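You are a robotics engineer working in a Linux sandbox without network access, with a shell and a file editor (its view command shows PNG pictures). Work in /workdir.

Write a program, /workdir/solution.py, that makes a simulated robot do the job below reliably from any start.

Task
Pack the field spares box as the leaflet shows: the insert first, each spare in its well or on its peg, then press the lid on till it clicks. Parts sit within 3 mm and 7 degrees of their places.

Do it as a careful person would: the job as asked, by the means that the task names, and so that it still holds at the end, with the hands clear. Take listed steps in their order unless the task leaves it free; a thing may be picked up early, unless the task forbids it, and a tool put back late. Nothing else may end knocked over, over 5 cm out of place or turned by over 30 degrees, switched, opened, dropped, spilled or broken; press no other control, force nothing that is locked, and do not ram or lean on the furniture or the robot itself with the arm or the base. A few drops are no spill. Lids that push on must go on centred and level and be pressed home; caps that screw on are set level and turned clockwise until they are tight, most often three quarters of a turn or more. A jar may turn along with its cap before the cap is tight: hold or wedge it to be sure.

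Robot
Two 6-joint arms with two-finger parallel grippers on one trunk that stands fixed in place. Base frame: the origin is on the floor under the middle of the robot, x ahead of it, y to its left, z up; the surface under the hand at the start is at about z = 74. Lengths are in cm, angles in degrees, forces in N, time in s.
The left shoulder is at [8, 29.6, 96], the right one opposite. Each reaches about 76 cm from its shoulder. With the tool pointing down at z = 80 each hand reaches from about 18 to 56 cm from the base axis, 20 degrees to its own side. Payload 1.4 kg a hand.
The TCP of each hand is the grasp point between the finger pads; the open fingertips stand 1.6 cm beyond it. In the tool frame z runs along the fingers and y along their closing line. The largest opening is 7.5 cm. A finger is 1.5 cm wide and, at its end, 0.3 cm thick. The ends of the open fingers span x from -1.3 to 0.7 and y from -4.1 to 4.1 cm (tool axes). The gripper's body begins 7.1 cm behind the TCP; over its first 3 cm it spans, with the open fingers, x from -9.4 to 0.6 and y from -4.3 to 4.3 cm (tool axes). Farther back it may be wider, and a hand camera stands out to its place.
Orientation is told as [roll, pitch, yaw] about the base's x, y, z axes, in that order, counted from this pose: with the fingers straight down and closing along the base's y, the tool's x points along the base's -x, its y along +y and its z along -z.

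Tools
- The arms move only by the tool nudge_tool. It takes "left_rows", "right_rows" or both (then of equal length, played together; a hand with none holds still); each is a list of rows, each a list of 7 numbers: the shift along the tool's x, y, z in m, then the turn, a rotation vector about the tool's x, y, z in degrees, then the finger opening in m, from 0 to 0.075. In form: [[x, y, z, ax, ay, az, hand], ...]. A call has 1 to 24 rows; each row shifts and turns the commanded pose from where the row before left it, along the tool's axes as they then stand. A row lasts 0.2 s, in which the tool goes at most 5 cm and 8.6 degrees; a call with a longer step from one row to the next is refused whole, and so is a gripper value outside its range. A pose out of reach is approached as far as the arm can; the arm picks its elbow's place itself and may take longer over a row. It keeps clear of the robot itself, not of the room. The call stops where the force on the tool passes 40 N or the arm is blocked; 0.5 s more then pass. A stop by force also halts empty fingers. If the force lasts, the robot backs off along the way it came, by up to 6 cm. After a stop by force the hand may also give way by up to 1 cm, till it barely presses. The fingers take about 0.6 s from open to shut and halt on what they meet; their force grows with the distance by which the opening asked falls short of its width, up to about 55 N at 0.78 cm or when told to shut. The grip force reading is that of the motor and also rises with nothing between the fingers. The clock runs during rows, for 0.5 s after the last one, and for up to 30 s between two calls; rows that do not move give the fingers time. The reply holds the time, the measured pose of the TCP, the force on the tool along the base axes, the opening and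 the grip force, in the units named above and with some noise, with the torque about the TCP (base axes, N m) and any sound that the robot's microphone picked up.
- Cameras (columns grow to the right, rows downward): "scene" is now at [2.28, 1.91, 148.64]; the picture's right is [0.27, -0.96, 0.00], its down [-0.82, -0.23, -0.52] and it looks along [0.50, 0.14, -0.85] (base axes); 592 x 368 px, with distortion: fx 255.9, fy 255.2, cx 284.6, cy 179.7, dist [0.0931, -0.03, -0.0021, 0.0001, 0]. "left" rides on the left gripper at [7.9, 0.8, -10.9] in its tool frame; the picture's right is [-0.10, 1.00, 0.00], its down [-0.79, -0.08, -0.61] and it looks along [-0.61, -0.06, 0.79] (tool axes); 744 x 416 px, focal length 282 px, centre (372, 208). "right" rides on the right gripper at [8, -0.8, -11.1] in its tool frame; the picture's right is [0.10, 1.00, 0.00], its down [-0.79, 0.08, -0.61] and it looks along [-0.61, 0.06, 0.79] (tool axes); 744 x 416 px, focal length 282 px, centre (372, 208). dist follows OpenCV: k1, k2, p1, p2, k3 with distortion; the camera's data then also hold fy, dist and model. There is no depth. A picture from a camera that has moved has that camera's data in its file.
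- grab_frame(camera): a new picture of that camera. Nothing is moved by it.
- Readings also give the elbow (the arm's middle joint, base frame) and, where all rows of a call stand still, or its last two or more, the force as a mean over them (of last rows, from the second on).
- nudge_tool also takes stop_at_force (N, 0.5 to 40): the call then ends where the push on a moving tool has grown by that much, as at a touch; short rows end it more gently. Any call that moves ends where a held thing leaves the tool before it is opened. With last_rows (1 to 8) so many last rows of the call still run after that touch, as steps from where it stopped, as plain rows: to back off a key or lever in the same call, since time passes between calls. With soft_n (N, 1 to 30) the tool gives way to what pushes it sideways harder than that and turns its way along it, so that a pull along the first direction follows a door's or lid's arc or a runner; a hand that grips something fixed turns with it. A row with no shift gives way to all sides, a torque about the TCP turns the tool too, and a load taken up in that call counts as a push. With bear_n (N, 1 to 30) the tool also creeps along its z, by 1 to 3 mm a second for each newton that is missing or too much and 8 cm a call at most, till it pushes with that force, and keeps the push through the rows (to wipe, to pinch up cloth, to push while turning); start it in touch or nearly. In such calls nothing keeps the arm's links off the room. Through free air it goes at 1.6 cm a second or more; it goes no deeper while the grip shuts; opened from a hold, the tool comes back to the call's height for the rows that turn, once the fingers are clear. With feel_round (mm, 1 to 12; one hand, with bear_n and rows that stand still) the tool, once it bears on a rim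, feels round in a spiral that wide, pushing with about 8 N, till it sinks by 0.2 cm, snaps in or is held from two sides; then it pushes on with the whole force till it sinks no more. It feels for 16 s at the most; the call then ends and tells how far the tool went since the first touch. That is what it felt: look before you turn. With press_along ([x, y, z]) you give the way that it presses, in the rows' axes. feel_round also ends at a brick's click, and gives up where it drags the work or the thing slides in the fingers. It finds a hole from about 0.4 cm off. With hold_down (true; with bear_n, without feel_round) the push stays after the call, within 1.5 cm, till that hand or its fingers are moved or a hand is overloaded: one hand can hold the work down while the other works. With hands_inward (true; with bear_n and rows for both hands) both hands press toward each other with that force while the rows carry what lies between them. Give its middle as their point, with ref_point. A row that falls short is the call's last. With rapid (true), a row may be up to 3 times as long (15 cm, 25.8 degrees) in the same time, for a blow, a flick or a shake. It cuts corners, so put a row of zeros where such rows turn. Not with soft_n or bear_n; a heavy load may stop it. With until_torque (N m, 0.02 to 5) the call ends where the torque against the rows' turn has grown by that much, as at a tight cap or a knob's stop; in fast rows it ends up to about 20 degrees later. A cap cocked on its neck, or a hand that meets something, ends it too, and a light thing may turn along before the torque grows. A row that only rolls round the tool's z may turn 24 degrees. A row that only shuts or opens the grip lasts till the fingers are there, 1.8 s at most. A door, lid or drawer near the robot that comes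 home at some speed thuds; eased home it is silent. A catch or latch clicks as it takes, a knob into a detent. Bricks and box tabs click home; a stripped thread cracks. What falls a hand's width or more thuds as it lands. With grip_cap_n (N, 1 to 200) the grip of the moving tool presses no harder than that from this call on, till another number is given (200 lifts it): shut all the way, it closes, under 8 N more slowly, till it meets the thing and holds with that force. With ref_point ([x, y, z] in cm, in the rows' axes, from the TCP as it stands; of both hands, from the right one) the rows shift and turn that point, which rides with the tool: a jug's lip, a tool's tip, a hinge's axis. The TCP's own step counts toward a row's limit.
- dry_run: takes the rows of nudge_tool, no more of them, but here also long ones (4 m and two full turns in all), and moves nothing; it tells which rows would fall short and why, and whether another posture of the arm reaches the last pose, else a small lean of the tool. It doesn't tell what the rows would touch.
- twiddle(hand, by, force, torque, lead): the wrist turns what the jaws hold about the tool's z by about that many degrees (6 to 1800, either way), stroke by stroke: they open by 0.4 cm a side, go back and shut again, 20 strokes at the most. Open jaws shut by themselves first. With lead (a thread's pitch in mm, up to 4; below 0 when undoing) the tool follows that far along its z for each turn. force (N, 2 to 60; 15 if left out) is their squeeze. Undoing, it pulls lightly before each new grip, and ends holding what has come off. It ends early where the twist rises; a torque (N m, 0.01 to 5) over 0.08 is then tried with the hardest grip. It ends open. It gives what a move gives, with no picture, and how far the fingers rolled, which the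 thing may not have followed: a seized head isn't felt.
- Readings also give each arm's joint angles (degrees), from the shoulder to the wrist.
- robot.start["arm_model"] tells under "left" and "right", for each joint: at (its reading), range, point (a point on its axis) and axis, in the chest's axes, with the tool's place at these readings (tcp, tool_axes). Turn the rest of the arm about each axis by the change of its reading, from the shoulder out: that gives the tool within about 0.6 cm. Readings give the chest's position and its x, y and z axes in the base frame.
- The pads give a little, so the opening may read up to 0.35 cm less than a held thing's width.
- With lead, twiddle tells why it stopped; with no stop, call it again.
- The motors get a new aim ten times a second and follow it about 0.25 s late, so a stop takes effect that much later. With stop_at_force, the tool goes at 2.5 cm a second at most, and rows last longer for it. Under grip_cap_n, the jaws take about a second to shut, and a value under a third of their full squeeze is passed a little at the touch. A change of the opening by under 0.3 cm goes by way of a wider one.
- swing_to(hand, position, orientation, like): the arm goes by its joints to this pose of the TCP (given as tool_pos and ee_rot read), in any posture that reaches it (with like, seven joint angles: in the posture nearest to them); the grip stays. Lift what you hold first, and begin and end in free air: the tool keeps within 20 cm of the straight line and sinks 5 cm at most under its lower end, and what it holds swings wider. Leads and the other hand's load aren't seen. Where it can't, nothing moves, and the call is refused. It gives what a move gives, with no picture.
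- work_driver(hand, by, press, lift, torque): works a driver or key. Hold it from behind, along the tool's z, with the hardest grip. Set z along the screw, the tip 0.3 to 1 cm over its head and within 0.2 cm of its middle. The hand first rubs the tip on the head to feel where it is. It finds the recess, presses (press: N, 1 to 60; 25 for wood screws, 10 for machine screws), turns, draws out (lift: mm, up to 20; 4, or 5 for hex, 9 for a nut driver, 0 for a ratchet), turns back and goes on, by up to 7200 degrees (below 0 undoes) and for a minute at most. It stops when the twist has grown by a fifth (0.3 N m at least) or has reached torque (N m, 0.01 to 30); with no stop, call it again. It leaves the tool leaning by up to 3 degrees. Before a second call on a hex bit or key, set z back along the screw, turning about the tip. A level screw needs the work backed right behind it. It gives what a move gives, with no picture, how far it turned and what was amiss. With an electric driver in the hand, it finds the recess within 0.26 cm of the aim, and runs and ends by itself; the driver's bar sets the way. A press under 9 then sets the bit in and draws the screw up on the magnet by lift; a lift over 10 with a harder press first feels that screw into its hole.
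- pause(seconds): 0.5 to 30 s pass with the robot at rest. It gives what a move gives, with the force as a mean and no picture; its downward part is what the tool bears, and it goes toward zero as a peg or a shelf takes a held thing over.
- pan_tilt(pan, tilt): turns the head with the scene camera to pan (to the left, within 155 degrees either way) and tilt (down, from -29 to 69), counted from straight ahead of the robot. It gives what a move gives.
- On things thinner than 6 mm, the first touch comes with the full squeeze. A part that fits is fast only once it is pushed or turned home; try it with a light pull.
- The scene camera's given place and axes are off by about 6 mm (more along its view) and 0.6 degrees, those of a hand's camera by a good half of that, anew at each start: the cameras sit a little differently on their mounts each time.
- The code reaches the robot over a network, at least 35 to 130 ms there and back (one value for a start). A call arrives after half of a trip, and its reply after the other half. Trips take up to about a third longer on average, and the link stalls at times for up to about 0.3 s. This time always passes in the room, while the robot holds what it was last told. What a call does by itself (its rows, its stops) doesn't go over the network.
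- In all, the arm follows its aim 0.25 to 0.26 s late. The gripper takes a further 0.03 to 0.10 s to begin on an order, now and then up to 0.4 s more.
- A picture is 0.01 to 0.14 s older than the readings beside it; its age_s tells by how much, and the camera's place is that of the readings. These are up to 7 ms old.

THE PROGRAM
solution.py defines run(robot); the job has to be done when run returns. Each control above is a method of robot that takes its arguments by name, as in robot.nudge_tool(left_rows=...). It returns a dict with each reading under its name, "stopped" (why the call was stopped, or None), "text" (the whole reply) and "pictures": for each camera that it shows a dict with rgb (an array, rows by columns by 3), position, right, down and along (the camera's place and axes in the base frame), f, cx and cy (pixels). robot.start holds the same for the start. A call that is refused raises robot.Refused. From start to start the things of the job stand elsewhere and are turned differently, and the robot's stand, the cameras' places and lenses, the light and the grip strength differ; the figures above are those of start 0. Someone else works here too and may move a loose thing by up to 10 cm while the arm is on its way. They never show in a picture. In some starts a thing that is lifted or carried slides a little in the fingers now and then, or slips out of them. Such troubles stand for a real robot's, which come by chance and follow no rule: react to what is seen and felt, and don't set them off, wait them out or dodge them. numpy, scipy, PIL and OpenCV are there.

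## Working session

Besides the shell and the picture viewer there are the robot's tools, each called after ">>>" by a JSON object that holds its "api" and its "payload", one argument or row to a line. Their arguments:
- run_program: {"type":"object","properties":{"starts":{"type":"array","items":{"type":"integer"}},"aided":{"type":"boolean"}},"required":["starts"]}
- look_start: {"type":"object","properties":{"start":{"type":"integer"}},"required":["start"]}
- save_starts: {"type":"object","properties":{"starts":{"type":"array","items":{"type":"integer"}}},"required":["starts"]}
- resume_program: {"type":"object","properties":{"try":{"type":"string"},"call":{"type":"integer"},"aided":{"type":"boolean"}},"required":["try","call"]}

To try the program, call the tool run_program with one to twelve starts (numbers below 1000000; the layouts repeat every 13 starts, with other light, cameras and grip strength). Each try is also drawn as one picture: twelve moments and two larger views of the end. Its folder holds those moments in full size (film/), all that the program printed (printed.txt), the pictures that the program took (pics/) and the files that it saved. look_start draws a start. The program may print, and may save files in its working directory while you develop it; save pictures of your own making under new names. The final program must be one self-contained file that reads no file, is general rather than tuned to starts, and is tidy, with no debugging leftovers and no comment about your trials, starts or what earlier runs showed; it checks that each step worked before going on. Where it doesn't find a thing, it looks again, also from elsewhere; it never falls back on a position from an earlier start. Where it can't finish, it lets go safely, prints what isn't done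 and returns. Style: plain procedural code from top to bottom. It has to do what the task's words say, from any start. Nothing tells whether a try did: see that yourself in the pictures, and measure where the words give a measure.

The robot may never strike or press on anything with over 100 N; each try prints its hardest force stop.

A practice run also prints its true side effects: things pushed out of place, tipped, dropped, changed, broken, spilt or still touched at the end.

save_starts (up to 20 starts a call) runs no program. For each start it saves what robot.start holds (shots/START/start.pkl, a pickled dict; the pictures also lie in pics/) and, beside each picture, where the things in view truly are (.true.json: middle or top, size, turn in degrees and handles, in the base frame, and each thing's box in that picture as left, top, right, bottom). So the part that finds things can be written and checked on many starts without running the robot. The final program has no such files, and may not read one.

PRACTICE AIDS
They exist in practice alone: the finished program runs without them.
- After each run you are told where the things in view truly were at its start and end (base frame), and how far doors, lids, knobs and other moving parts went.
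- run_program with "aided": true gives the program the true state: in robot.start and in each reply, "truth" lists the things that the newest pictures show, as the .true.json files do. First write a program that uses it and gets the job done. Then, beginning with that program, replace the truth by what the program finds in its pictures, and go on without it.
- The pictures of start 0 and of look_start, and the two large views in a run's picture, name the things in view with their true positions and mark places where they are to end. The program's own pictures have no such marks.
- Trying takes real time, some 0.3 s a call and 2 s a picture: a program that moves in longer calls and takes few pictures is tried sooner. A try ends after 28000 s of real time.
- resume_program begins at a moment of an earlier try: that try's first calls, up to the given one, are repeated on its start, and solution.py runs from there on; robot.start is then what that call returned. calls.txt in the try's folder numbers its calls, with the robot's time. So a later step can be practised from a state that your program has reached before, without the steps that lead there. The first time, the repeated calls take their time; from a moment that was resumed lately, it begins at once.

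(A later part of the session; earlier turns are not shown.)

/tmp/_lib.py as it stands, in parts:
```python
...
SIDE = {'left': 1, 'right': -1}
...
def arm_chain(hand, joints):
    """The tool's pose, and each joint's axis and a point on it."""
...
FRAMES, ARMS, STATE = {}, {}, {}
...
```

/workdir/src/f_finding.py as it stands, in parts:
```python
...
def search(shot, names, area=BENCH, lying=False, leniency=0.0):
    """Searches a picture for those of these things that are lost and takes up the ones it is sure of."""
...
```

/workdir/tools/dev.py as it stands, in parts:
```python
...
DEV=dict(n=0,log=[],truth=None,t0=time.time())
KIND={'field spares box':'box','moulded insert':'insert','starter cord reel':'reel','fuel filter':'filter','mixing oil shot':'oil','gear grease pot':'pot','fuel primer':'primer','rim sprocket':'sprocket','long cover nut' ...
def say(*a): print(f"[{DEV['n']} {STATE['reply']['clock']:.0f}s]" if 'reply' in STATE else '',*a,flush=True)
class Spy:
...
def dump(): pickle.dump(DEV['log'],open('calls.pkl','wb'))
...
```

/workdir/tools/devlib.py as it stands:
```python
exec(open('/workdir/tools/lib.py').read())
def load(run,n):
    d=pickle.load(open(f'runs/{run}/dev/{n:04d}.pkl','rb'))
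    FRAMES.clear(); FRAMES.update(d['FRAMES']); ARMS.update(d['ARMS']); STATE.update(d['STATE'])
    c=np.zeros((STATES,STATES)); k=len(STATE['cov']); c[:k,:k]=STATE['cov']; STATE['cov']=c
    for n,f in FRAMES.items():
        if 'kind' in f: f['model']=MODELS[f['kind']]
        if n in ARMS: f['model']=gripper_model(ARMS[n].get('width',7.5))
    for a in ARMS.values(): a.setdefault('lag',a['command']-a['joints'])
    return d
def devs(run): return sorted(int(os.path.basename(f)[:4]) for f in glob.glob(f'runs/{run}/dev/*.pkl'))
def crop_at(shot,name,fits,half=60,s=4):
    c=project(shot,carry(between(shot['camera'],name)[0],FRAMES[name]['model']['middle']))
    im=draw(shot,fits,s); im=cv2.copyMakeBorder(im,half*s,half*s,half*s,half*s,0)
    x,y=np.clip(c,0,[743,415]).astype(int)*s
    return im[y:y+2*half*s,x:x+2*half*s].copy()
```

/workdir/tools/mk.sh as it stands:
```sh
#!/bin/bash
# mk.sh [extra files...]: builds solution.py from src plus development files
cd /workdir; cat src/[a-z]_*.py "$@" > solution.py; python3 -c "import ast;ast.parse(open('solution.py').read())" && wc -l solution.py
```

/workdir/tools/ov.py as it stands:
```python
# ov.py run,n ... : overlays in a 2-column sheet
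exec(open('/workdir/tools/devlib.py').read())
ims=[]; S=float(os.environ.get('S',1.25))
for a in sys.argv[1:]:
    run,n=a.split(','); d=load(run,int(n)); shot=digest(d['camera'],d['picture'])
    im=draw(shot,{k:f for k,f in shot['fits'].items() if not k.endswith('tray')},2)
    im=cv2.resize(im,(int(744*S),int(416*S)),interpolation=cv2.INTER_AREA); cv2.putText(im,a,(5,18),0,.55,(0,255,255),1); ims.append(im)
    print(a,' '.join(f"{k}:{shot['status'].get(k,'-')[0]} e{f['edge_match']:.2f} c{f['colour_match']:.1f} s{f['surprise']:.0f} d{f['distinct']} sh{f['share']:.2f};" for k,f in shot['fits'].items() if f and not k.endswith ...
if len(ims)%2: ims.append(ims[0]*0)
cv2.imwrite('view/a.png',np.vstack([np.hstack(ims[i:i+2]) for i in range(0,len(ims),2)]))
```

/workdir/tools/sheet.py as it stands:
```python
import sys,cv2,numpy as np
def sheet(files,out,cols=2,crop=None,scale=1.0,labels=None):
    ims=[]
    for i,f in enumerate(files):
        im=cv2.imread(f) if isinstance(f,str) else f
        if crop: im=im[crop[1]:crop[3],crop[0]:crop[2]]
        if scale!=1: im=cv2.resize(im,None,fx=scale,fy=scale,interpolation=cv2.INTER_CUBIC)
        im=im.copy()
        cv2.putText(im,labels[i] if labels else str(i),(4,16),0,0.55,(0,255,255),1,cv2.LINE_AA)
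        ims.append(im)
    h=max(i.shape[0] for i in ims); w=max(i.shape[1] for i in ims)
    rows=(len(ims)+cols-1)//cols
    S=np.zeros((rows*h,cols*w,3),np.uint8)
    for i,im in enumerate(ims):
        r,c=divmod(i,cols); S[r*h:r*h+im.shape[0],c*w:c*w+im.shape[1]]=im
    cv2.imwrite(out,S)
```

```bash
cd /workdir; python3 - <<'E'
s=open('tools/dev.py').read()
s=s.replace('''def say(*a): print(f"[{DEV['n']} {STATE['reply']['clock']:.0f}s]" if 'reply' in STATE else '',*a,flush=True)''','''import builtins
def _log(*a):
    with open('log.txt','a') as f: builtins.print(*a,file=f)
def print(*a): _log(*a); builtins.print(*a,flush=True)
def say(*a): _log(f"[{DEV['n']} {STATE['reply']['clock']:.0f}s]" if 'reply' in STATE else '',*a)''')
open('tools/dev.py','w').write(s)
E
cat > tools/fix.sh <<'E'
#!/bin/bash
# puts the development log in the place of the printed text
for d in /workdir/runs/$1*; do [ -f $d/log.txt ] && [ ! -f $d/stdout.txt ] && mv $d/printed.txt $d/stdout.txt && cp $d/log.txt $d/printed.txt; done; true
E
chmod +x tools/fix.sh; grep -n "tools/dev.py" tools/*.py | head -3; tools/mk.sh tools/dev.py; df -h /workdir | tail -1; du -sh runs/029_start21
```

```text
2066 solution.py
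/dev/vda        252G  8.5G   73G  11% /
241M	runs/029_start21
```

>>> {"api": "run_program", "payload": {
  "starts": [26,27,29,30,31,32,33,34,35,36,37,38],
  "aided": true
}}

```text
start 26: the program ran to its end; ended at 1075 s after 933 calls; force stops 0; side effects: none; picture: runs/032_start26/film.png
truly, at the start (base frame, cm): field spares box middle [53.0, 17.5, 76.9], turned 85.0 degrees; moulded insert middle [50.7, 45.7, 76.4], turned -88.0 degrees; starter cord reel middle [67.6, 21.1, 75.5], turned 146.0 degrees; fuel filter middle [38.3, 19.8, 75.8], turned -47.0 degrees; fuel filter middle [51.6, -12.8, 76.2], turned -25.0 degrees; mixing oil shot middle [57.6, -5.8, 76.4], turned -89.0 degrees; gear grease pot middle [69.7, -3.6, 75.6], turned -95.0 degrees; fuel primer middle [42.4, -17.7, 75.5], turned 64.0 degrees; rim sprocket middle [40.5, -9.6, 74.6], turned 123.0 degrees; long cover nut middle [39.8, 10.8, 74.8], turned 114.0 degrees; long cover nut middle [42.6, -22.0, 74.8], turned -168.0 degrees; spares box lid middle [64.5, 46.0, 75.7], turned -88.0 degrees; lid tray middle [57.6, 45.9, 74.6], turned -88.0 degrees
truly, at the end (base frame, cm): field spares box middle [52.8, 17.6, 76.9], turned 85.0 degrees; spares box lid middle [52.8, 17.6, 80.6], turned -95.0 degrees; orange t-shirt middle [53.1, 67.4, 77.6], its own corners (two of the hem, then the upper outer ends) [[45.3, 72.0, 74.6], [62.2, 72.7, 74.7], [58.3, 68.7, 74.6], [50.5, 66.8, 74.5]], the middle of its top edge [61.9, 64.0, 75.7], 18% lying open; lid tray middle [57.6, 45.9, 74.6], turned -88.0 degrees
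The lid has clicked home.

start 27: the program ran to its end; ended at 1306 s after 1074 calls; force stops 0; side effects: none; picture: runs/032_start27/film.png
truly, at the start (base frame, cm): field spares box middle [54.1, 15.2, 76.9], turned 177.0 degrees; moulded insert middle [51.0, 44.5, 76.4], turned -90.0 degrees; starter cord reel middle [45.6, 26.3, 75.5], turned 80.0 degrees; fuel filter middle [38.9, 26.3, 75.8], turned 1.0 degrees; fuel filter middle [41.9, -15.3, 75.8], turned -98.0 degrees; mixing oil shot middle [53.3, -23.3, 76.0], turned -173.0 degrees; gear grease pot middle [62.9, -10.3, 76.0], turned 8.0 degrees; fuel primer middle [54.1, -9.2, 75.9], turned -64.0 degrees; rim sprocket middle [40.6, 1.8, 74.6], turned 12.0 degrees; long cover nut middle [33.6, -5.4, 74.8], turned 55.0 degrees; long cover nut middle [70.6, 2.7, 74.8], turned -105.0 degrees; spares box lid middle [64.9, 44.5, 75.7], turned -90.0 degrees; lid tray middle [58.0, 44.5, 74.6], turned -90.0 degrees; picking tray middle [54.5, -7.5, 74.6], turned -90.0 degrees
truly, at the end (base frame, cm): field spares box middle [54.1, 15.3, 76.9], turned 177.0 degrees; spares box lid middle [54.1, 15.3, 80.6], turned 177.0 degrees; orange t-shirt middle [53.1, 67.4, 77.6], its own corners (two of the hem, then the upper outer ends) [[45.3, 72.0, 74.6], [62.2, 72.7, 74.7], [58.3, 68.7, 74.6], [50.5, 66.8, 74.5]], the middle of its top edge [62.0, 63.9, 75.7], 18% lying open; lid tray middle [58.0, 44.5, 74.6], turned -90.0 degrees
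Setback with the pot: it is not where it was
Setback with the sprocket: it did not stay where it was put
Setback with the sprocket: it is not where it was
The lid has clicked home.

start 29: the program ran to its end; ended at 1161 s after 975 calls; force stops 0; side effects: none; picture: runs/032_start29/film.png
truly, at the start (base frame, cm): field spares box middle [44.5, 17.0, 76.9], turned 37.0 degrees; moulded insert middle [49.9, 44.7, 76.4], turned -93.0 degrees; starter cord reel middle [34.8, -12.0, 75.5], turned -99.0 degrees; fuel filter middle [55.2, -21.8, 75.8], turned 55.0 degrees; fuel filter middle [57.1, -13.0, 76.2], turned 79.0 degrees; mixing oil shot middle [46.3, -10.4, 76.4], turned -52.0 degrees; gear grease pot middle [68.0, 11.9, 75.6], turned -155.0 degrees; fuel primer middle [67.1, -23.7, 75.5], turned 60.0 degrees; rim sprocket middle [38.9, -1.7, 74.6], turned 167.0 degrees; long cover nut middle [49.3, -22.8, 74.8], turned -55.0 degrees; long cover nut middle [47.7, -28.8, 74.8], turned -59.0 degrees; spares box lid middle [63.8, 44.0, 75.7], turned -93.0 degrees; picking tray middle [54.5, -7.5, 74.6], turned -90.0 degrees
truly, at the end (base frame, cm): field spares box middle [44.7, 17.3, 76.9], turned 37.0 degrees; spares box lid middle [44.7, 17.3, 80.6], turned -144.0 degrees; orange t-shirt middle [53.1, 67.4, 77.6], its own corners (two of the hem, then the upper outer ends) [[45.3, 72.0, 74.6], [62.2, 72.7, 74.7], [58.3, 68.7, 74.6], [50.5, 66.8, 74.5]], the middle of its top edge [61.9, 64.0, 75.7], 18% lying open; lid tray middle [56.9, 44.3, 74.6], turned -93.0 degrees
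The lid has clicked home.

start 30: the program ran to its end; ended at 1100 s after 973 calls; force stops 0; side effects: none; picture: runs/032_start30/film.png
truly, at the start (base frame, cm): field spares box middle [41.3, 28.7, 76.9], turned -161.0 degrees; moulded insert middle [50.7, 55.2, 76.4], turned -91.0 degrees; starter cord reel middle [66.2, 30.6, 75.5], turned 57.0 degrees; fuel filter middle [46.3, 14.8, 75.8], turned -88.0 degrees; fuel filter middle [69.6, -10.5, 75.8], turned 174.0 degrees; mixing oil shot middle [39.0, 11.2, 76.0], turned -148.0 degrees; gear grease pot middle [60.3, 18.4, 75.6], turned 160.0 degrees; fuel primer middle [71.0, 2.0, 75.5], turned 83.0 degrees; rim sprocket middle [54.0, -12.9, 74.6], turned -5.0 degrees; long cover nut middle [33.9, 4.0, 74.8], turned 94.0 degrees; long cover nut middle [40.0, 2.0, 74.8], turned 40.0 degrees; spares box lid middle [64.6, 55.0, 75.7], turned -91.0 degrees; picking tray middle [54.5, 2.5, 74.6], turned -90.0 degrees
truly, at the end (base frame, cm): field spares box middle [41.4, 28.6, 76.9], turned -161.0 degrees; spares box lid middle [41.4, 28.6, 80.6], turned 20.0 degrees; lid tray middle [57.7, 55.1, 74.6], turned -91.0 degrees
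Setback with the primer: the hand could not get to it
The lid has clicked home.

start 31: the program ran to its end; ended at 1217 s after 1008 calls; force stops 0; side effects: none; picture: runs/032_start31/film.png
truly, at the start (base frame, cm): field spares box middle [38.7, 17.2, 76.9], turned 32.0 degrees; moulded insert middle [50.0, 43.3, 76.4], turned -94.0 degrees; starter cord reel middle [49.8, -22.6, 75.5], turned 124.0 degrees; fuel filter middle [54.2, 11.9, 75.8], turned -134.0 degrees; fuel filter middle [46.5, -10.9, 76.2], turned 21.0 degrees; mixing oil shot middle [58.7, 5.0, 76.0], turned 38.0 degrees; gear grease pot middle [33.0, 2.2, 75.6], turned 180.0 degrees; fuel primer middle [51.6, -8.2, 75.9], turned 22.0 degrees; rim sprocket middle [67.1, 8.6, 74.6], turned -28.0 degrees; long cover nut middle [68.8, -17.8, 74.8], turned -168.0 degrees; long cover nut middle [44.0, -21.5, 74.8], turned -8.0 degrees; spares box lid middle [63.9, 42.3, 75.7], turned -94.0 degrees; picking tray middle [54.5, -7.5, 74.6], turned -90.0 degrees; lid tray middle [57.0, 42.8, 74.6], turned -94.0 degrees
truly, at the end (base frame, cm): field spares box middle [38.9, 17.5, 76.9], turned 31.0 degrees; spares box lid middle [38.9, 17.5, 80.6], turned -149.0 degrees; orange t-shirt middle [53.1, 67.4, 77.6], its own corners (two of the hem, then the upper outer ends) [[45.3, 72.0, 74.6], [62.2, 72.7, 74.7], [58.3, 68.7, 74.6], [50.5, 66.8, 74.5]], the middle of its top edge [62.0, 63.9, 75.7], 18% lying open; lid tray middle [57.0, 42.8, 74.6], turned -94.0 degrees
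Setback with the reel: it is not where it was
Setback with the nut 2: stopped in row 2 (left hand): the held thing left the tool; the commanded pose is now the measured one
Setback with the nut 2: a pose was out of reach
The lid has clicked home.

start 32: the program ran to its end; ended at 1311 s after 1099 calls; force stops 0; side effects: none; picture: runs/032_start32/film.png
truly, at the start (base frame, cm): field spares box middle [58.3, 22.2, 76.9], turned 1.0 degrees; moulded insert middle [50.0, 51.9, 76.4], turned -91.0 degrees; starter cord reel middle [45.5, -20.5, 75.5], turned -110.0 degrees; fuel filter middle [59.7, 32.5, 75.8], turned -84.0 degrees; fuel filter middle [41.7, 23.3, 75.8], turned 16.0 degrees; mixing oil shot middle [38.4, 19.0, 76.0], turned -96.0 degrees; gear grease pot middle [35.2, -7.6, 75.6], turned 92.0 degrees; fuel primer middle [50.4, 11.0, 75.5], turned 97.0 degrees; rim sprocket middle [39.1, 0.9, 74.6], turned -163.0 degrees; long cover nut middle [44.9, 18.6, 74.8], turned -33.0 degrees; long cover nut middle [42.3, 11.9, 74.8], turned 82.0 degrees; spares box lid middle [63.9, 51.6, 75.7], turned -91.0 degrees; picking tray middle [54.5, -2.5, 74.6], turned -90.0 degrees
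truly, at the end (base frame, cm): field spares box middle [58.2, 22.2, 76.9], turned 1.0 degrees; spares box lid middle [58.2, 22.2, 80.6], turned -179.0 degrees; lid tray middle [57.0, 51.8, 74.6], turned -91.0 degrees; orange t-shirt middle [53.1, 72.4, 77.6], its own corners (two of the hem, then the upper outer ends) [[45.3, 77.0, 74.6], [62.2, 77.7, 74.7], [58.3, 73.7, 74.6], [50.5, 71.8, 74.5]], the middle of its top edge [61.9, 69.0, 75.7], 18% lying open
Setback with the primer: it is not where it was
Setback with the sprocket: the hand could not get to it
Setback with the lid: a pose was out of reach
Setback with the lid: a pose was out of reach
The lid has clicked home.

start 33: the program ran to its end; ended at 1175 s after 1052 calls; force stops 0; side effects: none; picture: runs/032_start33/film.png
truly, at the start (base frame, cm): field spares box middle [54.8, 23.3, 76.9], turned 163.0 degrees; moulded insert middle [50.1, 46.4, 76.4], turned -90.0 degrees; starter cord reel middle [50.7, -0.1, 75.9], turned 113.0 degrees; fuel filter middle [70.5, 6.1, 75.8], turned -133.0 degrees; fuel filter middle [26.3, -16.5, 75.8], turned -172.0 degrees; mixing oil shot middle [60.8, -15.0, 76.4], turned -102.0 degrees; gear grease pot middle [43.4, -26.4, 75.6], turned 169.0 degrees; fuel primer middle [67.7, -3.2, 75.5], turned 134.0 degrees; rim sprocket middle [36.0, -11.7, 74.6], turned 21.0 degrees; long cover nut middle [43.8, 7.1, 74.8], turned -108.0 degrees; long cover nut middle [39.3, 13.6, 74.8], turned 110.0 degrees; spares box lid middle [64.0, 46.4, 75.7], turned -90.0 degrees; picking tray middle [54.5, -7.5, 74.6], turned -90.0 degrees
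truly, at the end (base frame, cm): field spares box middle [54.7, 23.4, 76.9], turned 162.0 degrees; spares box lid middle [54.7, 23.4, 80.6], turned -18.0 degrees; lid tray middle [57.1, 46.4, 74.6], turned -90.0 degrees; orange t-shirt middle [53.1, 67.4, 77.6], its own corners (two of the hem, then the upper outer ends) [[45.3, 72.0, 74.6], [62.2, 72.7, 74.7], [58.3, 68.7, 74.6], [50.5, 66.8, 74.5]], the middle of its top edge [62.0, 63.9, 75.7], 18% lying open
Setback with the oil: it is not where it was
Setback with the primer: it stands otherwise than it seemed to
The lid has clicked home.

start 34: the program ran to its end; ended at 1144 s after 999 calls; force stops 0; side effects: none; picture: runs/032_start34/film.png
truly, at the start (base frame, cm): field spares box middle [53.0, 9.2, 76.9], turned -88.0 degrees; moulded insert middle [49.5, 35.0, 76.4], turned -88.0 degrees; starter cord reel middle [67.8, -33.1, 75.5], turned -19.0 degrees; fuel filter middle [64.7, 17.8, 75.8], turned 59.0 degrees; fuel filter middle [35.5, -25.0, 75.8], turned -133.0 degrees; mixing oil shot middle [46.6, -20.6, 76.4], turned 56.0 degrees; gear grease pot middle [66.9, 0.9, 75.6], turned -45.0 degrees; fuel primer middle [37.8, 6.6, 75.5], turned -70.0 degrees; rim sprocket middle [38.7, -15.8, 74.6], turned 56.0 degrees; long cover nut middle [40.1, -7.2, 74.8], turned 75.0 degrees; long cover nut middle [41.6, -3.3, 74.8], turned 15.0 degrees; spares box lid middle [63.4, 35.4, 75.7], turned -88.0 degrees; picking tray middle [54.5, -17.5, 74.6], turned -90.0 degrees; lid tray middle [56.5, 35.2, 74.6], turned -88.0 degrees
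truly, at the end (base frame, cm): field spares box middle [53.0, 8.9, 76.9], turned -88.0 degrees; spares box lid middle [53.0, 8.9, 80.6], turned -88.0 degrees; orange t-shirt middle [53.1, 57.4, 77.6], its own corners (two of the hem, then the upper outer ends) [[45.3, 62.0, 74.6], [62.2, 62.7, 74.7], [58.3, 58.7, 74.6], [50.5, 56.8, 74.5]], the middle of its top edge [61.9, 54.0, 75.7], 18% lying open; red hand towel middle [23.3, 80.7, 76.2], its own corners [[29.4, 93.9, 74.7], [19.2, 94.0, 74.7], [18.3, 67.8, 74.7], [29.3, 67.9, 74.7]], 36% lying open; cloth basket middle [28.5, 80.8, 76.0], turned -180.0 degrees; yellow duster middle [33.3, 80.8, 75.4], its own corners [[38.8, 92.6, 74.5], [28.1, 92.7, 76.0], [27.0, 69.5, 76.0], [38.3, 69.4, 74.5]], 38% lying open; t-shirt basket middle [53.0, 66.2, 77.0], turned -180.0 degrees; lid tray middle [56.5, 35.2, 74.6], turned -88.0 degrees; green t-shirt middle [51.9, 72.9, 78.1], its own corners (two of the hem, then the upper outer ends) [[62.2, 72.9, 74.6], [48.9, 74.6, 74.6], [49.5, 67.4, 74.5], [55.5, 74.8, 76.4]], the middle of its top edge [59.4, 72.2, 76.3], 16% lying open
Setback with the nut 1: it is not where it was
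The lid has clicked home.

start 35: the program ran to its end; ended at 1286 s after 1054 calls; force stops 0; side effects: none; picture: runs/032_start35/film.png
truly, at the start (base frame, cm): field spares box middle [50.0, 14.4, 76.9], turned 4.0 degrees; moulded insert middle [50.1, 42.9, 76.4], turned -94.0 degrees; starter cord reel middle [54.7, 0.3, 75.9], turned 130.0 degrees; fuel filter middle [51.9, 25.5, 75.8], turned 87.0 degrees; fuel filter middle [69.8, -21.7, 75.8], turned -59.0 degrees; mixing oil shot middle [69.6, -2.8, 76.0], turned -20.0 degrees; gear grease pot middle [49.0, -8.5, 76.0], turned 32.0 degrees; fuel primer middle [46.3, -23.4, 75.1], turned -139.0 degrees; rim sprocket middle [24.4, -13.2, 74.6], turned -35.0 degrees; long cover nut middle [37.6, 4.1, 74.8], turned -93.0 degrees; long cover nut middle [71.6, -8.0, 74.8], turned 110.0 degrees; spares box lid middle [64.0, 42.1, 75.7], turned -94.0 degrees; lid tray middle [57.1, 42.5, 74.6], turned -94.0 degrees; picking tray middle [54.5, -7.5, 74.6], turned -90.0 degrees
truly, at the end (base frame, cm): field spares box middle [50.4, 14.3, 76.9], turned 5.0 degrees; spares box lid middle [50.4, 14.3, 80.6], turned -175.0 degrees; orange t-shirt middle [53.1, 67.4, 77.6], its own corners (two of the hem, then the upper outer ends) [[45.3, 72.0, 74.6], [62.2, 72.7, 74.7], [58.3, 68.7, 74.6], [50.5, 66.8, 74.5]], the middle of its top edge [61.9, 64.0, 75.7], 18% lying open; lid tray middle [57.1, 42.5, 74.6], turned -94.0 degrees
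Setback with the sprocket: a pose was out of reach
Setback with the sprocket: a pose was out of reach
The lid has clicked home.

start 36: the program ran to its end; ended at 1039 s after 917 calls; force stops 0; side effects: none; picture: runs/032_start36/film.png
truly, at the start (base frame, cm): field spares box middle [38.2, 10.2, 76.9], turned 176.0 degrees; moulded insert middle [50.7, 35.8, 76.4], turned -90.0 degrees; starter cord reel middle [51.2, -3.5, 75.5], turned -175.0 degrees; fuel filter middle [40.6, -7.3, 75.8], turned -149.0 degrees; fuel filter middle [64.2, 9.1, 75.8], turned -131.0 degrees; mixing oil shot middle [52.1, -34.7, 76.0], turned 62.0 degrees; gear grease pot middle [55.0, -18.7, 76.0], turned -157.0 degrees; fuel primer middle [42.1, -32.4, 75.5], turned -125.0 degrees; rim sprocket middle [61.9, 4.0, 74.6], turned -12.0 degrees; long cover nut middle [56.0, 18.3, 74.8], turned 165.0 degrees; long cover nut middle [57.6, 9.6, 74.8], turned 170.0 degrees; spares box lid middle [64.6, 36.0, 75.7], turned -90.0 degrees; picking tray middle [54.5, -17.5, 74.6], turned -90.0 degrees; lid tray middle [57.7, 35.9, 74.6], turned -90.0 degrees
truly, at the end (base frame, cm): field spares box middle [37.9, 10.3, 76.9], turned 175.0 degrees; spares box lid middle [37.9, 10.3, 80.6], turned 174.0 degrees; red hand towel middle [23.3, 80.7, 76.2], its own corners [[29.4, 93.9, 74.7], [19.2, 94.0, 74.7], [18.3, 67.8, 74.7], [29.3, 67.9, 74.7]], 36% lying open; orange t-shirt middle [53.1, 57.4, 77.6], its own corners (two of the hem, then the upper outer ends) [[45.3, 62.0, 74.6], [62.2, 62.7, 74.7], [58.3, 58.7, 74.6], [50.5, 56.8, 74.5]], the middle of its top edge [61.9, 54.0, 75.7], 18% lying open; cloth basket middle [28.5, 80.8, 76.0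], turned -180.0 degrees; yellow duster middle [33.3, 80.8, 75.4], its own corners [[38.8, 92.6, 74.5], [28.1, 92.7, 76.0], [27.0, 69.5, 76.0], [38.3, 69.4, 74.5]], 38% lying open; t-shirt basket middle [53.0, 66.2, 77.0], turned -180.0 degrees; green t-shirt middle [51.9, 72.9, 78.1], its own corners (two of the hem, then the upper outer ends) [[62.2, 72.9, 74.6], [48.9, 74.6, 74.6], [49.5, 67.4, 74.5], [55.5, 74.8, 76.4]], the middle of its top edge [59.4, 72.2, 76.3], 16% lying open; lid tray middle [57.7, 35.9, 74.6], turned -90.0 degrees
The lid has clicked home.

start 37: the program ran to its end; ended at 1295 s after 1065 calls; force stops 0; side effects: none; picture: runs/032_start37/film.png
truly, at the start (base frame, cm): field spares box middle [40.7, 14.0, 76.9], turned 102.0 degrees; moulded insert middle [50.2, 39.7, 76.4], turned -86.0 degrees; starter cord reel middle [48.5, -28.1, 75.5], turned -76.0 degrees; fuel filter middle [69.6, 2.8, 75.8], turned -65.0 degrees; fuel filter middle [58.1, 16.8, 75.8], turned 54.0 degrees; mixing oil shot middle [59.3, 6.5, 76.0], turned -39.0 degrees; gear grease pot middle [52.9, -13.1, 76.0], turned 104.0 degrees; fuel primer middle [71.5, -14.1, 75.5], turned -51.0 degrees; rim sprocket middle [51.7, -7.4, 75.0], turned -70.0 degrees; long cover nut middle [38.8, -21.2, 74.8], turned -25.0 degrees; long cover nut middle [39.6, -14.5, 74.8], turned -164.0 degrees; spares box lid middle [64.1, 40.6, 75.7], turned -86.0 degrees; picking tray middle [54.5, -12.5, 74.6], turned -90.0 degrees
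truly, at the end (base frame, cm): field spares box middle [40.6, 13.9, 76.9], turned 101.0 degrees; spares box lid middle [40.6, 13.9, 80.6], turned -79.0 degrees; orange t-shirt middle [53.1, 62.4, 77.6], its own corners (two of the hem, then the upper outer ends) [[45.3, 67.0, 74.6], [62.2, 67.7, 74.7], [58.3, 63.7, 74.6], [50.5, 61.8, 74.5]], the middle of its top edge [62.0, 58.9, 75.7], 18% lying open; lid tray middle [57.2, 40.2, 74.6], turned -86.0 degrees; red hand towel middle [23.4, 85.7, 76.2], its own corners [[29.5, 98.9, 74.7], [19.3, 99.0, 74.7], [18.4, 72.8, 74.7], [29.3, 72.8, 74.7]], 36% lying open; cloth basket middle [28.5, 85.8, 76.0], turned -180.0 degrees; t-shirt basket middle [53.0, 71.2, 77.0], turned 180.0 degrees; yellow duster middle [33.3, 85.8, 75.4], its own corners [[38.9, 97.6, 74.5], [28.2, 97.6, 76.0], [27.0, 74.5, 76.0], [38.4, 74.3, 74.5]], 38% lying open
Setback with the primer: it stands otherwise than it seemed to
The lid has clicked home.

start 38: the program ran to its end; ended at 924 s after 851 calls; force stops 0; side effects: none; picture: runs/032_start38/film.png
truly, at the start (base frame, cm): field spares box middle [54.4, 26.1, 76.9], turned -89.0 degrees; moulded insert middle [50.4, 51.1, 76.4], turned -90.0 degrees; starter cord reel middle [67.2, 13.0, 75.5], turned 113.0 degrees; fuel filter middle [42.6, 27.5, 75.8], turned -111.0 degrees; fuel filter middle [42.4, 33.9, 75.8], turned -152.0 degrees; mixing oil shot middle [51.0, -1.6, 76.4], turned 178.0 degrees; gear grease pot middle [58.6, 5.7, 76.0], turned -126.0 degrees; fuel primer middle [45.2, 4.6, 75.9], turned 176.0 degrees; rim sprocket middle [70.8, -4.1, 74.6], turned 147.0 degrees; long cover nut middle [41.8, 1.0, 74.8], turned -82.0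 degrees; long cover nut middle [36.7, 16.5, 74.8], turned 177.0 degrees; spares box lid middle [64.3, 51.1, 75.7], turned -90.0 degrees; lid tray middle [57.4, 51.1, 74.6], turned -90.0 degrees
truly, at the end (base frame, cm): field spares box middle [54.1, 25.8, 76.9], turned -89.0 degrees; spares box lid middle [54.1, 25.8, 80.6], turned -89.0 degrees; lid tray middle [57.4, 51.1, 74.6], turned -90.0 degrees; orange t-shirt middle [53.1, 72.4, 77.6], its own corners (two of the hem, then the upper outer ends) [[45.3, 77.0, 74.6], [62.2, 77.7, 74.7], [58.3, 73.7, 74.6], [50.5, 71.8, 74.5]], the middle of its top edge [61.9, 69.0, 75.7], 18% lying open
Setback with the insert: it is not where it was
The lid has clicked home.
```

```bash
cd /workdir; export OMP_NUM_THREADS=1 OPENBLAS_NUM_THREADS=1; tools/fix.sh 032; python3 - <<'E'
import glob,re
for f in sorted(glob.glob('runs/032*/printed.txt')):
    c=[l for l in open(f) if 'CONTENTS' in l][-1]
    m=re.findall(r'(\w+) ([\d.]+)mm z([\d.]+) t(\d+)',c)
    print(f[5:16],len(m),'max mm',max(float(x[1]) for x in m),'z',sorted({x[2] for x in m}),'tilt',max(int(x[3]) for x in m),re.search(r'insert z\S+ t\d+',c)[0])
E
python3 tools/sum.py $(ls runs | grep ^032) | grep -E '##|!!|D[3-9]|D1[0-9]|L[5-9]|L1[0-9]' | cut -c1-230
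```

```text
032_start26 9 max mm 1.5 z ['0.3', '1.5'] tilt 0 insert z74.4 t0
032_start27 9 max mm 1.6 z ['0.3', '1.5'] tilt 0 insert z74.4 t0
032_start29 9 max mm 1.1 z ['0.3', '1.5'] tilt 0 insert z74.4 t0
032_start30 9 max mm 1.4 z ['0.3', '1.5'] tilt 0 insert z74.4 t0
032_start31 9 max mm 1.0 z ['0.3', '1.5'] tilt 0 insert z74.4 t0
032_start32 9 max mm 1.5 z ['0.3', '1.5'] tilt 0 insert z74.4 t0
032_start33 9 max mm 1.5 z ['0.3', '1.5'] tilt 0 insert z74.4 t0
032_start34 9 max mm 1.4 z ['0.3', '1.5'] tilt 0 insert z74.4 t0
032_start35 9 max mm 1.1 z ['0.3', '1.5'] tilt 0 insert z74.4 t0
032_start36 9 max mm 1.5 z ['0.3', '1.5'] tilt 0 insert z74.4 t0
032_start37 9 max mm 1.4 z ['0.3', '1.5'] tilt 0 insert z74.4 t0
032_start38 9 max mm 0.9 z ['0.3', '1.5'] tilt 0 insert z74.4 t0
## 032_start26
## 032_start27
 171 pot l-8 c2.2 (33,21)>ins calls 22  !! it is not where it was | FOUNDpot 1.43 true
 879 sprocket l0 c4.8 (40,2)>ins w3.21 calls 73 L1 D1 !! it did not stay where it was put | FOUNDsprocket 1.14 true
 952 sprocket r90 c6.2 (42,0)>Non calls 24  !! it is not where it was
## 032_start29
 370 primer l16 c0.9 (33,-10)>ins w2.06 calls 110 L5 D2 
## 032_start30
 304 primer l55 c15.7 (70,2)>Non calls 35  !! the hand could not get to it
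## 032_start31
 251 reel l36 c7.4 (33,-15)>ins calls 26  !! it is not where it was | FOUNDreel 1.25 true
 688 nut 2 l0 c2.8 (28,-5)>ins w1.6 calls 33  stopped in row 2 (left hand): the held thing left the tool | !! stopped in row 2 (left hand): the held thing left the tool; the commanded pose is now t | FOUNDnut 2 1.34
 721 nut 2 l8 c2.4 (28,-5)>ins calls 24  ["left hand out of reach, approached as far as the arm can: row 4 (row | !! a pose was out of reach
## 032_start32
 310 primer l16 c7.0 (51,11)>ins calls 22  !! it is not where it was | FOUNDprimer 1.05 true
 332 primer l30 c8.5 (45,14)>ins w2.07 calls 115 L5 D2 
 739 sprocket l0 c4.9 (39,1)>ins calls 33  !! the hand could not get to it
 890 lid l16 c5.0 (28,-6)>box w1.33 calls 58  !! a pose was out of reach
 948 lid l24 c6.6 (28,-5)>box calls 22  ["left hand out of reach, approached as far as the arm can: row 1 (row | !! a pose was out of reach
## 032_start33
 259 oil l8 c2.7 (39,1)>ins calls 25  !! it is not where it was | FOUNDoil 1.24 true
 433 primer r53 c11.2 (66,-2)>Non calls 15  !! it stands otherwise than it seemed to
## 032_start34
 681 nut 1 l16 c4.0 (39,-8)>ins calls 23  !! it is not where it was | FOUNDnut 1 1.28
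## 032_start35
 857 sprocket l0 c4.9 (25,-13)>ins calls 20  ["left hand out of reach, approached as far as the arm can: row 4 (row | !! a pose was out of reach
 877 sprocket l8 c5.8 (25,-13)>ins calls 21  ["left hand out of reach, approached as far as the arm can: row 3 (row | !! a pose was out of reach
## 032_start36
## 032_start37
 874 primer l24 c10.0 (44,15)>ins calls 14  !! it stands otherwise than it seemed to
## 032_start38
  23 insert l16 c1.5 (51,51)>box calls 23  !! it is not where it was | FOUNDinsert 1.23 true
```

```bash
cd /workdir; p(){ awk -v a=$2 -v b=$3 '{ if (match($0,/^\[[0-9]+/)) n=substr($0,2,RLENGTH-1)+0; if (n>=a && n<=b) print }' runs/032_start$1/printed.txt | grep -v "creep\|CHECKP" | cut -c1-${4:-210}; }; echo 27; p 27 915 990 170 | grep -v "inched"; echo 31; p 31 730 746 420 | grep -v look; echo 32; p 32 925 972 420 | grep -v "look\|inched"; echo 35; p 35 857 900 330 | grep -v look
```

```text
27
[917 1084s] look left box:99/1 ree:96/0 pot:89/1 oil:88/1 fil:77/2 spr:87/0 nut:90/1
[917 1084s] lined miss 0.40 [ 1.25 -0.66  2.84  0.01  0.14 -0.05] lag [ 0.17 -0.65 -0.13 -0.22 -0.42 -0.37] 
[923 1090s] dipped miss 1.66 [-1.94  0.19 -8.33  0.24  1.05 -0.12] lag [ 0.17  1.76 -0.4   0.35 -0.41 -0.29] F [-1.3, 1.2, 0.1] 
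[925 1091s] look left box:98/1 ree:95/0 pot:89/1 oil:89/1 fil:77/3 nut:90/2
[925 1091s] pushed  [ 0.18  0.06 -0.15  0.16  0.73 -0.15] lag [-0.06  1.61  0.9  -1.54  0.11  0.17] F [-0.5, -0.5, 2.6] true [51.3, 11.8] z75.9 yaw87.0 tilt2 | est [51.12
[925 1091s] release 0.7000000000000002
[935 1101s] look left lef:70/0 box:98/2 ins:88/1 ree:98/1 pot:99/0 oil:89/1 fil:66/0 fil:66/0 spr?!:60/2 nut:81/1
[935 1101s] rests [-0.   -0.   -0.   -0.   -0.   -0.09] true [51.3, 11.8] z75.9 yaw87.0 tilt0 | est [51.11 12.06 75.9 ] yaw71.7 tilt0.1
Setback with the sprocket: it did not stay where it was put
[946 1116s] look scene box:87/1 lid:97/1 ins:56/1 ree:88/0 pot:79/1 oil:58/0 fil?!:48/0 fil:48/0 pri:68/0 nut?!:29/0
[949 1125s] look left lef:80/0 box:106/2 lid:107/1 ins:66/2 ree:109/2 pot:99/1 oil:88/0 fil:77/0 pri:98/0 nut:70/0 nut:80/3
[952 1138s] look left lef:80/0 box:107/5 lid:108/3 ins:76/2 ree:99/2 oil:79/1 fil:77/0 fil:67/0 pri:96/0
[952 1138s] FOUND sprocket 1.14 true [51.3, 11.8] z75.9 yaw87.0 tilt0 | est [42.1   0.38 75.65] yaw90.1 tilt87.4
[952 1138s] ===== sprocket right 90 0 cost 6.2 open 5.5 [42.1   0.38 75.65] -> None [32.54 -5.46 75.65]
[958 1166s] look right rig:80/0 box:99/3 lid:99/2 ins:89/3 spr?!:35/1 nut:98/1 nut:81/1
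Setback with the sprocket: it is not where it was
[969 1183s] look scene box:86/1 lid:97/1 ins:56/0 ree:88/0 pot:89/1 oil:58/0 fil:48/0 fil?!:48/0 pri:58/0 nut?!:29/0
[973 1193s] look left lef:90/0 box:98/3 ins:89/5 ree:85/1 pot:89/0 oil:89/0 fil:88/0 fil:87/0 pri:84/0 nut:89/1
[976 1198s] look left lef:80/0 box:99/2 lid:99/1 ins:66/1 ree:99/1 pot:99/1 oil:78/0 fil:68/0 fil:57/0 pri:86/0 spr:65/1 nut:80/0 nut:70/0
[976 1198s] CONTENTS box z74.0 t0, insert z74.4 t0, reel 0.6mm z0.3 t0, filter 1.5mm z0.3 t0, filter 1.4mm z0.3 t0, oil 0.8mm z0.3 t0, pot 0.9mm z0.3 t0, primer 0.3mm z0.
[976 1198s] ===== lid left 36 90 cost 6.8 open 7.5 [64.98 44.68 74.35] -> box [54.11 15.36 79.2 ]
[979 1203s] look left lef:80/0 lid:98/3
[982 1206s] look left lef:80/0 lid:89/12
[986 1210s] look left lef:80/0 lid:98/5
[990 1213s] grasp [-0.7   0.01 -0.21  0.02 -0.34  0.51] true [64.9, 44.5] z74.4 yaw-90.0 tilt0 | est [64.97 44.67 74.36] yaw89.9 tilt0.0
31
[731 909s] TEXT None ["left hand out of reach, approached as far as the arm can: row 4 (row 4: the arm would meet the robot's body; short by 0.7 cm and 0.0 degrees)"]
Setback with the nut 2: a pose was out of reach
[745 932s] ===== nut 2 left -8 0 cost 2.9 open 4.0 [27.85 -4.8  73.99] -> insert [31.23 16.   75.9 ]
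32
[934 1093s] release 2.0
[945 1104s] rests [-5.3  -0.23  0.04  0.03  0.01  0.42] true [27.4, -5.5] z74.0 yaw135.0 tilt0 | est [27.8  -5.25 74.  ] yaw-44.4 tilt0.1
[948 1110s] CONTENTS box z74.0 t0, insert z74.4 t0, reel 0.6mm z0.3 t0, filter 0.6mm z0.3 t0, filter 0.6mm z0.3 t0, oil 0.5mm z0.3 t0, pot 0.9mm z0.3 t0, primer 1.1mm z0.3 t0, sprocket 1.5mm z1.5 t0, nut 0.8mm z1.5 t0, nut 1.4mm z1.5 t0, lid z74.0 t0
[948 1110s] ===== lid left 24 0 cost 6.6 open 3.6 [27.8  -5.25 74.  ] -> box [58.55 22.65 79.21]
[954 1119s] TEXT None ["left hand out of reach, approached as far as the arm can: row 1 (row 1: the arm would meet the robot's body; short by 2.3 cm and 3.0 degrees)"]
Setback with the lid: a pose was out of reach
[970 1148s] CONTENTS box z74.0 t0, insert z74.4 t0, reel 0.6mm z0.3 t0, filter 0.6mm z0.3 t0, filter 0.6mm z0.3 t0, oil 0.5mm z0.3 t0, pot 0.9mm z0.3 t0, primer 1.1mm z0.3 t0, sprocket 1.5mm z1.5 t0, nut 0.8mm z1.5 t0, nut 1.4mm z1.5 t0, lid z74.0 t0
[970 1148s] ===== lid right 0 90 cost 7.0 open 7.5 [27.83 -5.25 73.98] -> None [ 28. -15.  74.]
35
[857 1045s] rests [ 0.31 -0.32  0.75  0.37 -0.58 -1.99] true [58.7, 11.3] z75.9 yaw-131.0 tilt0 | est [59.43 11.55 76.  ] yaw-12.8 tilt0.5
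[857 1045s] ===== sprocket left 0 0 cost 4.9 open 5.5 [ 25.08 -13.1   73.97] -> insert [53.73 17.99 75.93]
[863 1053s] TEXT None ["left hand out of reach, approached as far as the arm can: row 4 (row 4: the arm would meet the robot's body; short by 0.6 cm and 0.0 degrees)"]
Setback with the sprocket: a pose was out of reach
[877 1076s] ===== sprocket left 8 0 cost 5.8 open 5.5 [ 25.09 -13.1   73.98] -> insert [53.69 18.   75.93]
[884 1091s] TEXT None ["left hand out of reach, approached as far as the arm can: row 3 (row 3: the arm would meet the robot's body; short by 0.6 cm and 0.0 degrees)"]
Setback with the sprocket: a pose was out of reach
[898 1113s] ===== sprocket left -8 0 cost 6.2 open 5.5 [ 25.09 -13.09  73.98] -> insert [53.68 17.95 75.92]
```

```bash
cd /workdir; export OMP_NUM_THREADS=1 OPENBLAS_NUM_THREADS=1; python3 tools/ov.py 032_start27,935 032_start27,952 2>&1 | tail -3; cat > /tmp/t16.py <<'E'
exec(open('/workdir/tools/lib.py').read())
import re
rows=[]
for f in sorted(glob.glob('runs/0[23][0-9]_start*/calls.pkl')):
    L=pickle.load(open(f,'rb'))
    for r in L:
        R=r[3]
        if r[1]!='nudge_tool': continue
        h='left' if r[2].get('left_rows') else 'right'
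        q=np.delete(R[h+'_joint angles'],2); c=r[4][h]
        bad="robot's body" in R['text'] or 'robot itself' in R['text']
        T,_,P=arm_chain(h,c if not bad else q)
        if bad:
            Tc,_,Pc=arm_chain(h,c)
            print(f[5:16],r[0],h,'tcp',Tc[:3,3],'wrist cmd',Pc[4],'got',P[4],'j4',P[3],'elbow',P[2],'q',c.round(0),re.findall(r'short by [^)]*',R['text']))
        elif P[4,0]<27 and SIDE[h]*P[4,1]<12: rows.append((round(P[4,0],1),round(SIDE[h]*P[4,1],1),round(P[4,2],1),f[5:16],r[0],h))
pickle.dump(rows,open('/tmp/near.pkl','wb'))
for y in range(-14,12,2):
    s=[r for r in rows if y<=r[1]<y+2]
    if s: print(y,len(s),min(s))
E
python3 /tmp/t16.py | cut -c1-260
```

```text
032_start27,935 left:- e0.68 c0.0 s0 d124 sh1.00; box:s e0.91 c0.8 s2 d172 sh0.63; insert:s e0.75 c0.8 s1 d89 sh0.21; reel:s e0.88 c0.8 s1 d46 sh0.61; pot:s e0.90 c0.9 s0 d51 sh0.71; oil:s e0.77 c0.9 s1 d49 sh0.73; filter 1:s e0.61 c0.6 s0 d25 sh0.69; filter 2:s e0.56 c0.6 s0 d24 sh0.65; primer:h e0.88 c0.5 s0 d11 sh0.33; sprocket:m e0.58 c0.0 s2 d44 sh0.67; nut 1:s e0.84 c0.1 s1 d33 sh0.83; nut 2:h e0.88 c0.4 s0 d12 sh0.29;
032_start27,952 left:- e0.81 c0.0 s0 d125 sh1.00; box:s e0.97 c0.7 s5 d86 sh0.30; lid:s e0.96 c0.8 s3 d56 sh0.28; insert:s e0.69 c0.6 s2 d135 sh0.37; reel:s e0.91 c0.9 s2 d39 sh0.60; pot:h e0.91 c1.0 s1 d18 sh0.23; oil:s e0.72 c0.9 s1 d38 sh0.73; filter 1:s e0.74 c0.7 s0 d23 sh0.68; filter 2:s e0.58 c0.7 s0 d28 sh0.68; primer:s e0.85 c0.6 s0 d19 sh0.66; nut 1:h e0.91 c0.0 s0 d22 sh0.36;
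021_start4/ 927 left tcp [27.05 -6.73 78.73] wrist cmd [19.9   2.81 91.13] got [ 18.96   5.73 100.14] j4 [ 16.05  11.18 104.21] elbow [  7.79  26.65 122.34] q [ 63.  31. 143. -51. 101.  17.] ['short by 1.8 cm and 3.0 degrees']
021_start4/ 981 left tcp [27.38 -6.83 78.92] wrist cmd [20.47  2.39 91.7 ] got [ 19.28   5.34 100.49] j4 [ 16.45  10.6  104.86] elbow [  7.82  26.62 122.34] q [ 62.  29. 141. -46. 101.  17.] ['short by 1.0 cm and 2.0 degrees']
021_start4/ 1040 left tcp [27.19 -6.77 78.6 ] wrist cmd [20.6   2.12 91.77] got [ 19.56   5.14 100.74] j4 [ 16.76  10.27 105.28] elbow [  7.86  26.59 122.33] q [ 62.  29. 140. -43. 100.  16.] ['short by 0.4 cm and 1.0 degrees']
021_start4/ 1097 left tcp [26.2  -3.38 87.69] wrist cmd [17.92  6.13 99.39] got [20.3   5.91 99.6 ] j4 [ 17.09  11.33 103.49] elbow [  8.48  25.83 122.25] q [ 63.   4. 149. -34. 105.  17.] ['short by 0.7 cm and 1.0 degrees']
021_start4/ 1162 left tcp [27.25 -7.09 78.64] wrist cmd [21.43  1.17 92.56] got [ 20.32   4.17 100.45] j4 [ 17.67   8.95 105.44] elbow [  8.53  25.44 122.2 ] q [ 62.  28. 136. -34.  99.  18.] ['short by 0.5 cm and 0.0 degrees']
024_start1/ 737 left tcp [25.7  -0.58 75.21] wrist cmd [28.4  -1.03 92.2 ] got [28.53 -1.24 93.46] j4 [ 27.98  -0.47 100.8 ] elbow [ 16.61  15.28 116.89] q [ 54.  39. 107.  28.  90.  28.] ['short by 0.3 cm and 0.0 degrees']
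032_start31 731 left tcp [26.25 -5.52 75.15] wrist cmd [28.65 -5.37 92.18] got [28.85 -5.33 94.26] j4 [ 28.24  -4.38 101.57] elbow [ 16.79  13.32 115.43] q [57. 45. 95. 32. 92. 37.] ['short by 0.7 cm and 0.0 degrees']
032_start32 954 left tcp [25.62 -5.25 76.  ] wrist cmd [24.55 -2.42 92.94] got [24.48 -2.94 96.7 ] j4 [ 22.93  -0.17 103.39] elbow [ 13.26  17.06 119.07] q [ 60.  34. 116.   6.  93.  19.] ['short by 2.3 cm and 3.0 degrees']
032_start35 863 left tcp [ 24.02 -13.18  74.81] wrist cmd [ 27.9  -11.24  91.46] got [ 28.34 -11.32  93.68] j4 [ 28.3  -11.24 101.08] elbow [ 17.27   9.15 111.03] q [62. 57. 73. 50. 90. 90.] ['short by 0.6 cm and 0.0 degrees']
032_start35 884 left tcp [ 24.07 -13.13  74.84] wrist cmd [ 26.52 -13.07  91.87] got [ 26.38 -13.12  95.26] j4 [ 26.12 -12.57 102.64] elbow [ 16.02   8.81 111.41] q [65. 58. 71. 48. 96. 64.] ['short by 0.6 cm and 0.0 degrees']
-14 22 (np.float64(25.5), np.float64(-12.2), np.float64(102.2), '032_start35', 878, 'left')
-12 4 (np.float64(25.1), np.float64(-11.5), np.float64(101.7), '021_start0/', 485, 'left')
-10 7 (np.float64(26.6), np.float64(-9.6), np.float64(97.9), '032_start32', 1027, 'left')
-8 3 (np.float64(25.6), np.float64(-7.8), np.float64(104.3), '032_start32', 1022, 'left')
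-6 23 (np.float64(26.5), np.float64(-4.8), np.float64(93.0), '032_start32', 896, 'left')
-4 7 (np.float64(24.3), np.float64(-3.1), np.float64(97.0), '032_start32', 957, 'left')
-2 1 (np.float64(22.8), np.float64(-1.1), np.float64(104.7), '032_start32', 949, 'left')
2 6 (np.float64(25.9), np.float64(3.9), np.float64(90.5), '021_start0/', 124, 'right')
4 27 (np.float64(18.5), np.float64(5.7), np.float64(100.9), '021_start4/', 923, 'left')
6 9 (np.float64(17.9), np.float64(6.1), np.float64(99.4), '021_start4/', 1096, 'left')
8 45 (np.float64(23.1), np.float64(9.5), np.float64(90.7), '021_start4/', 399, 'left')
10 34 (np.float64(22.0), np.float64(10.7), np.float64(101.7), '021_start4/', 261, 'left')
```

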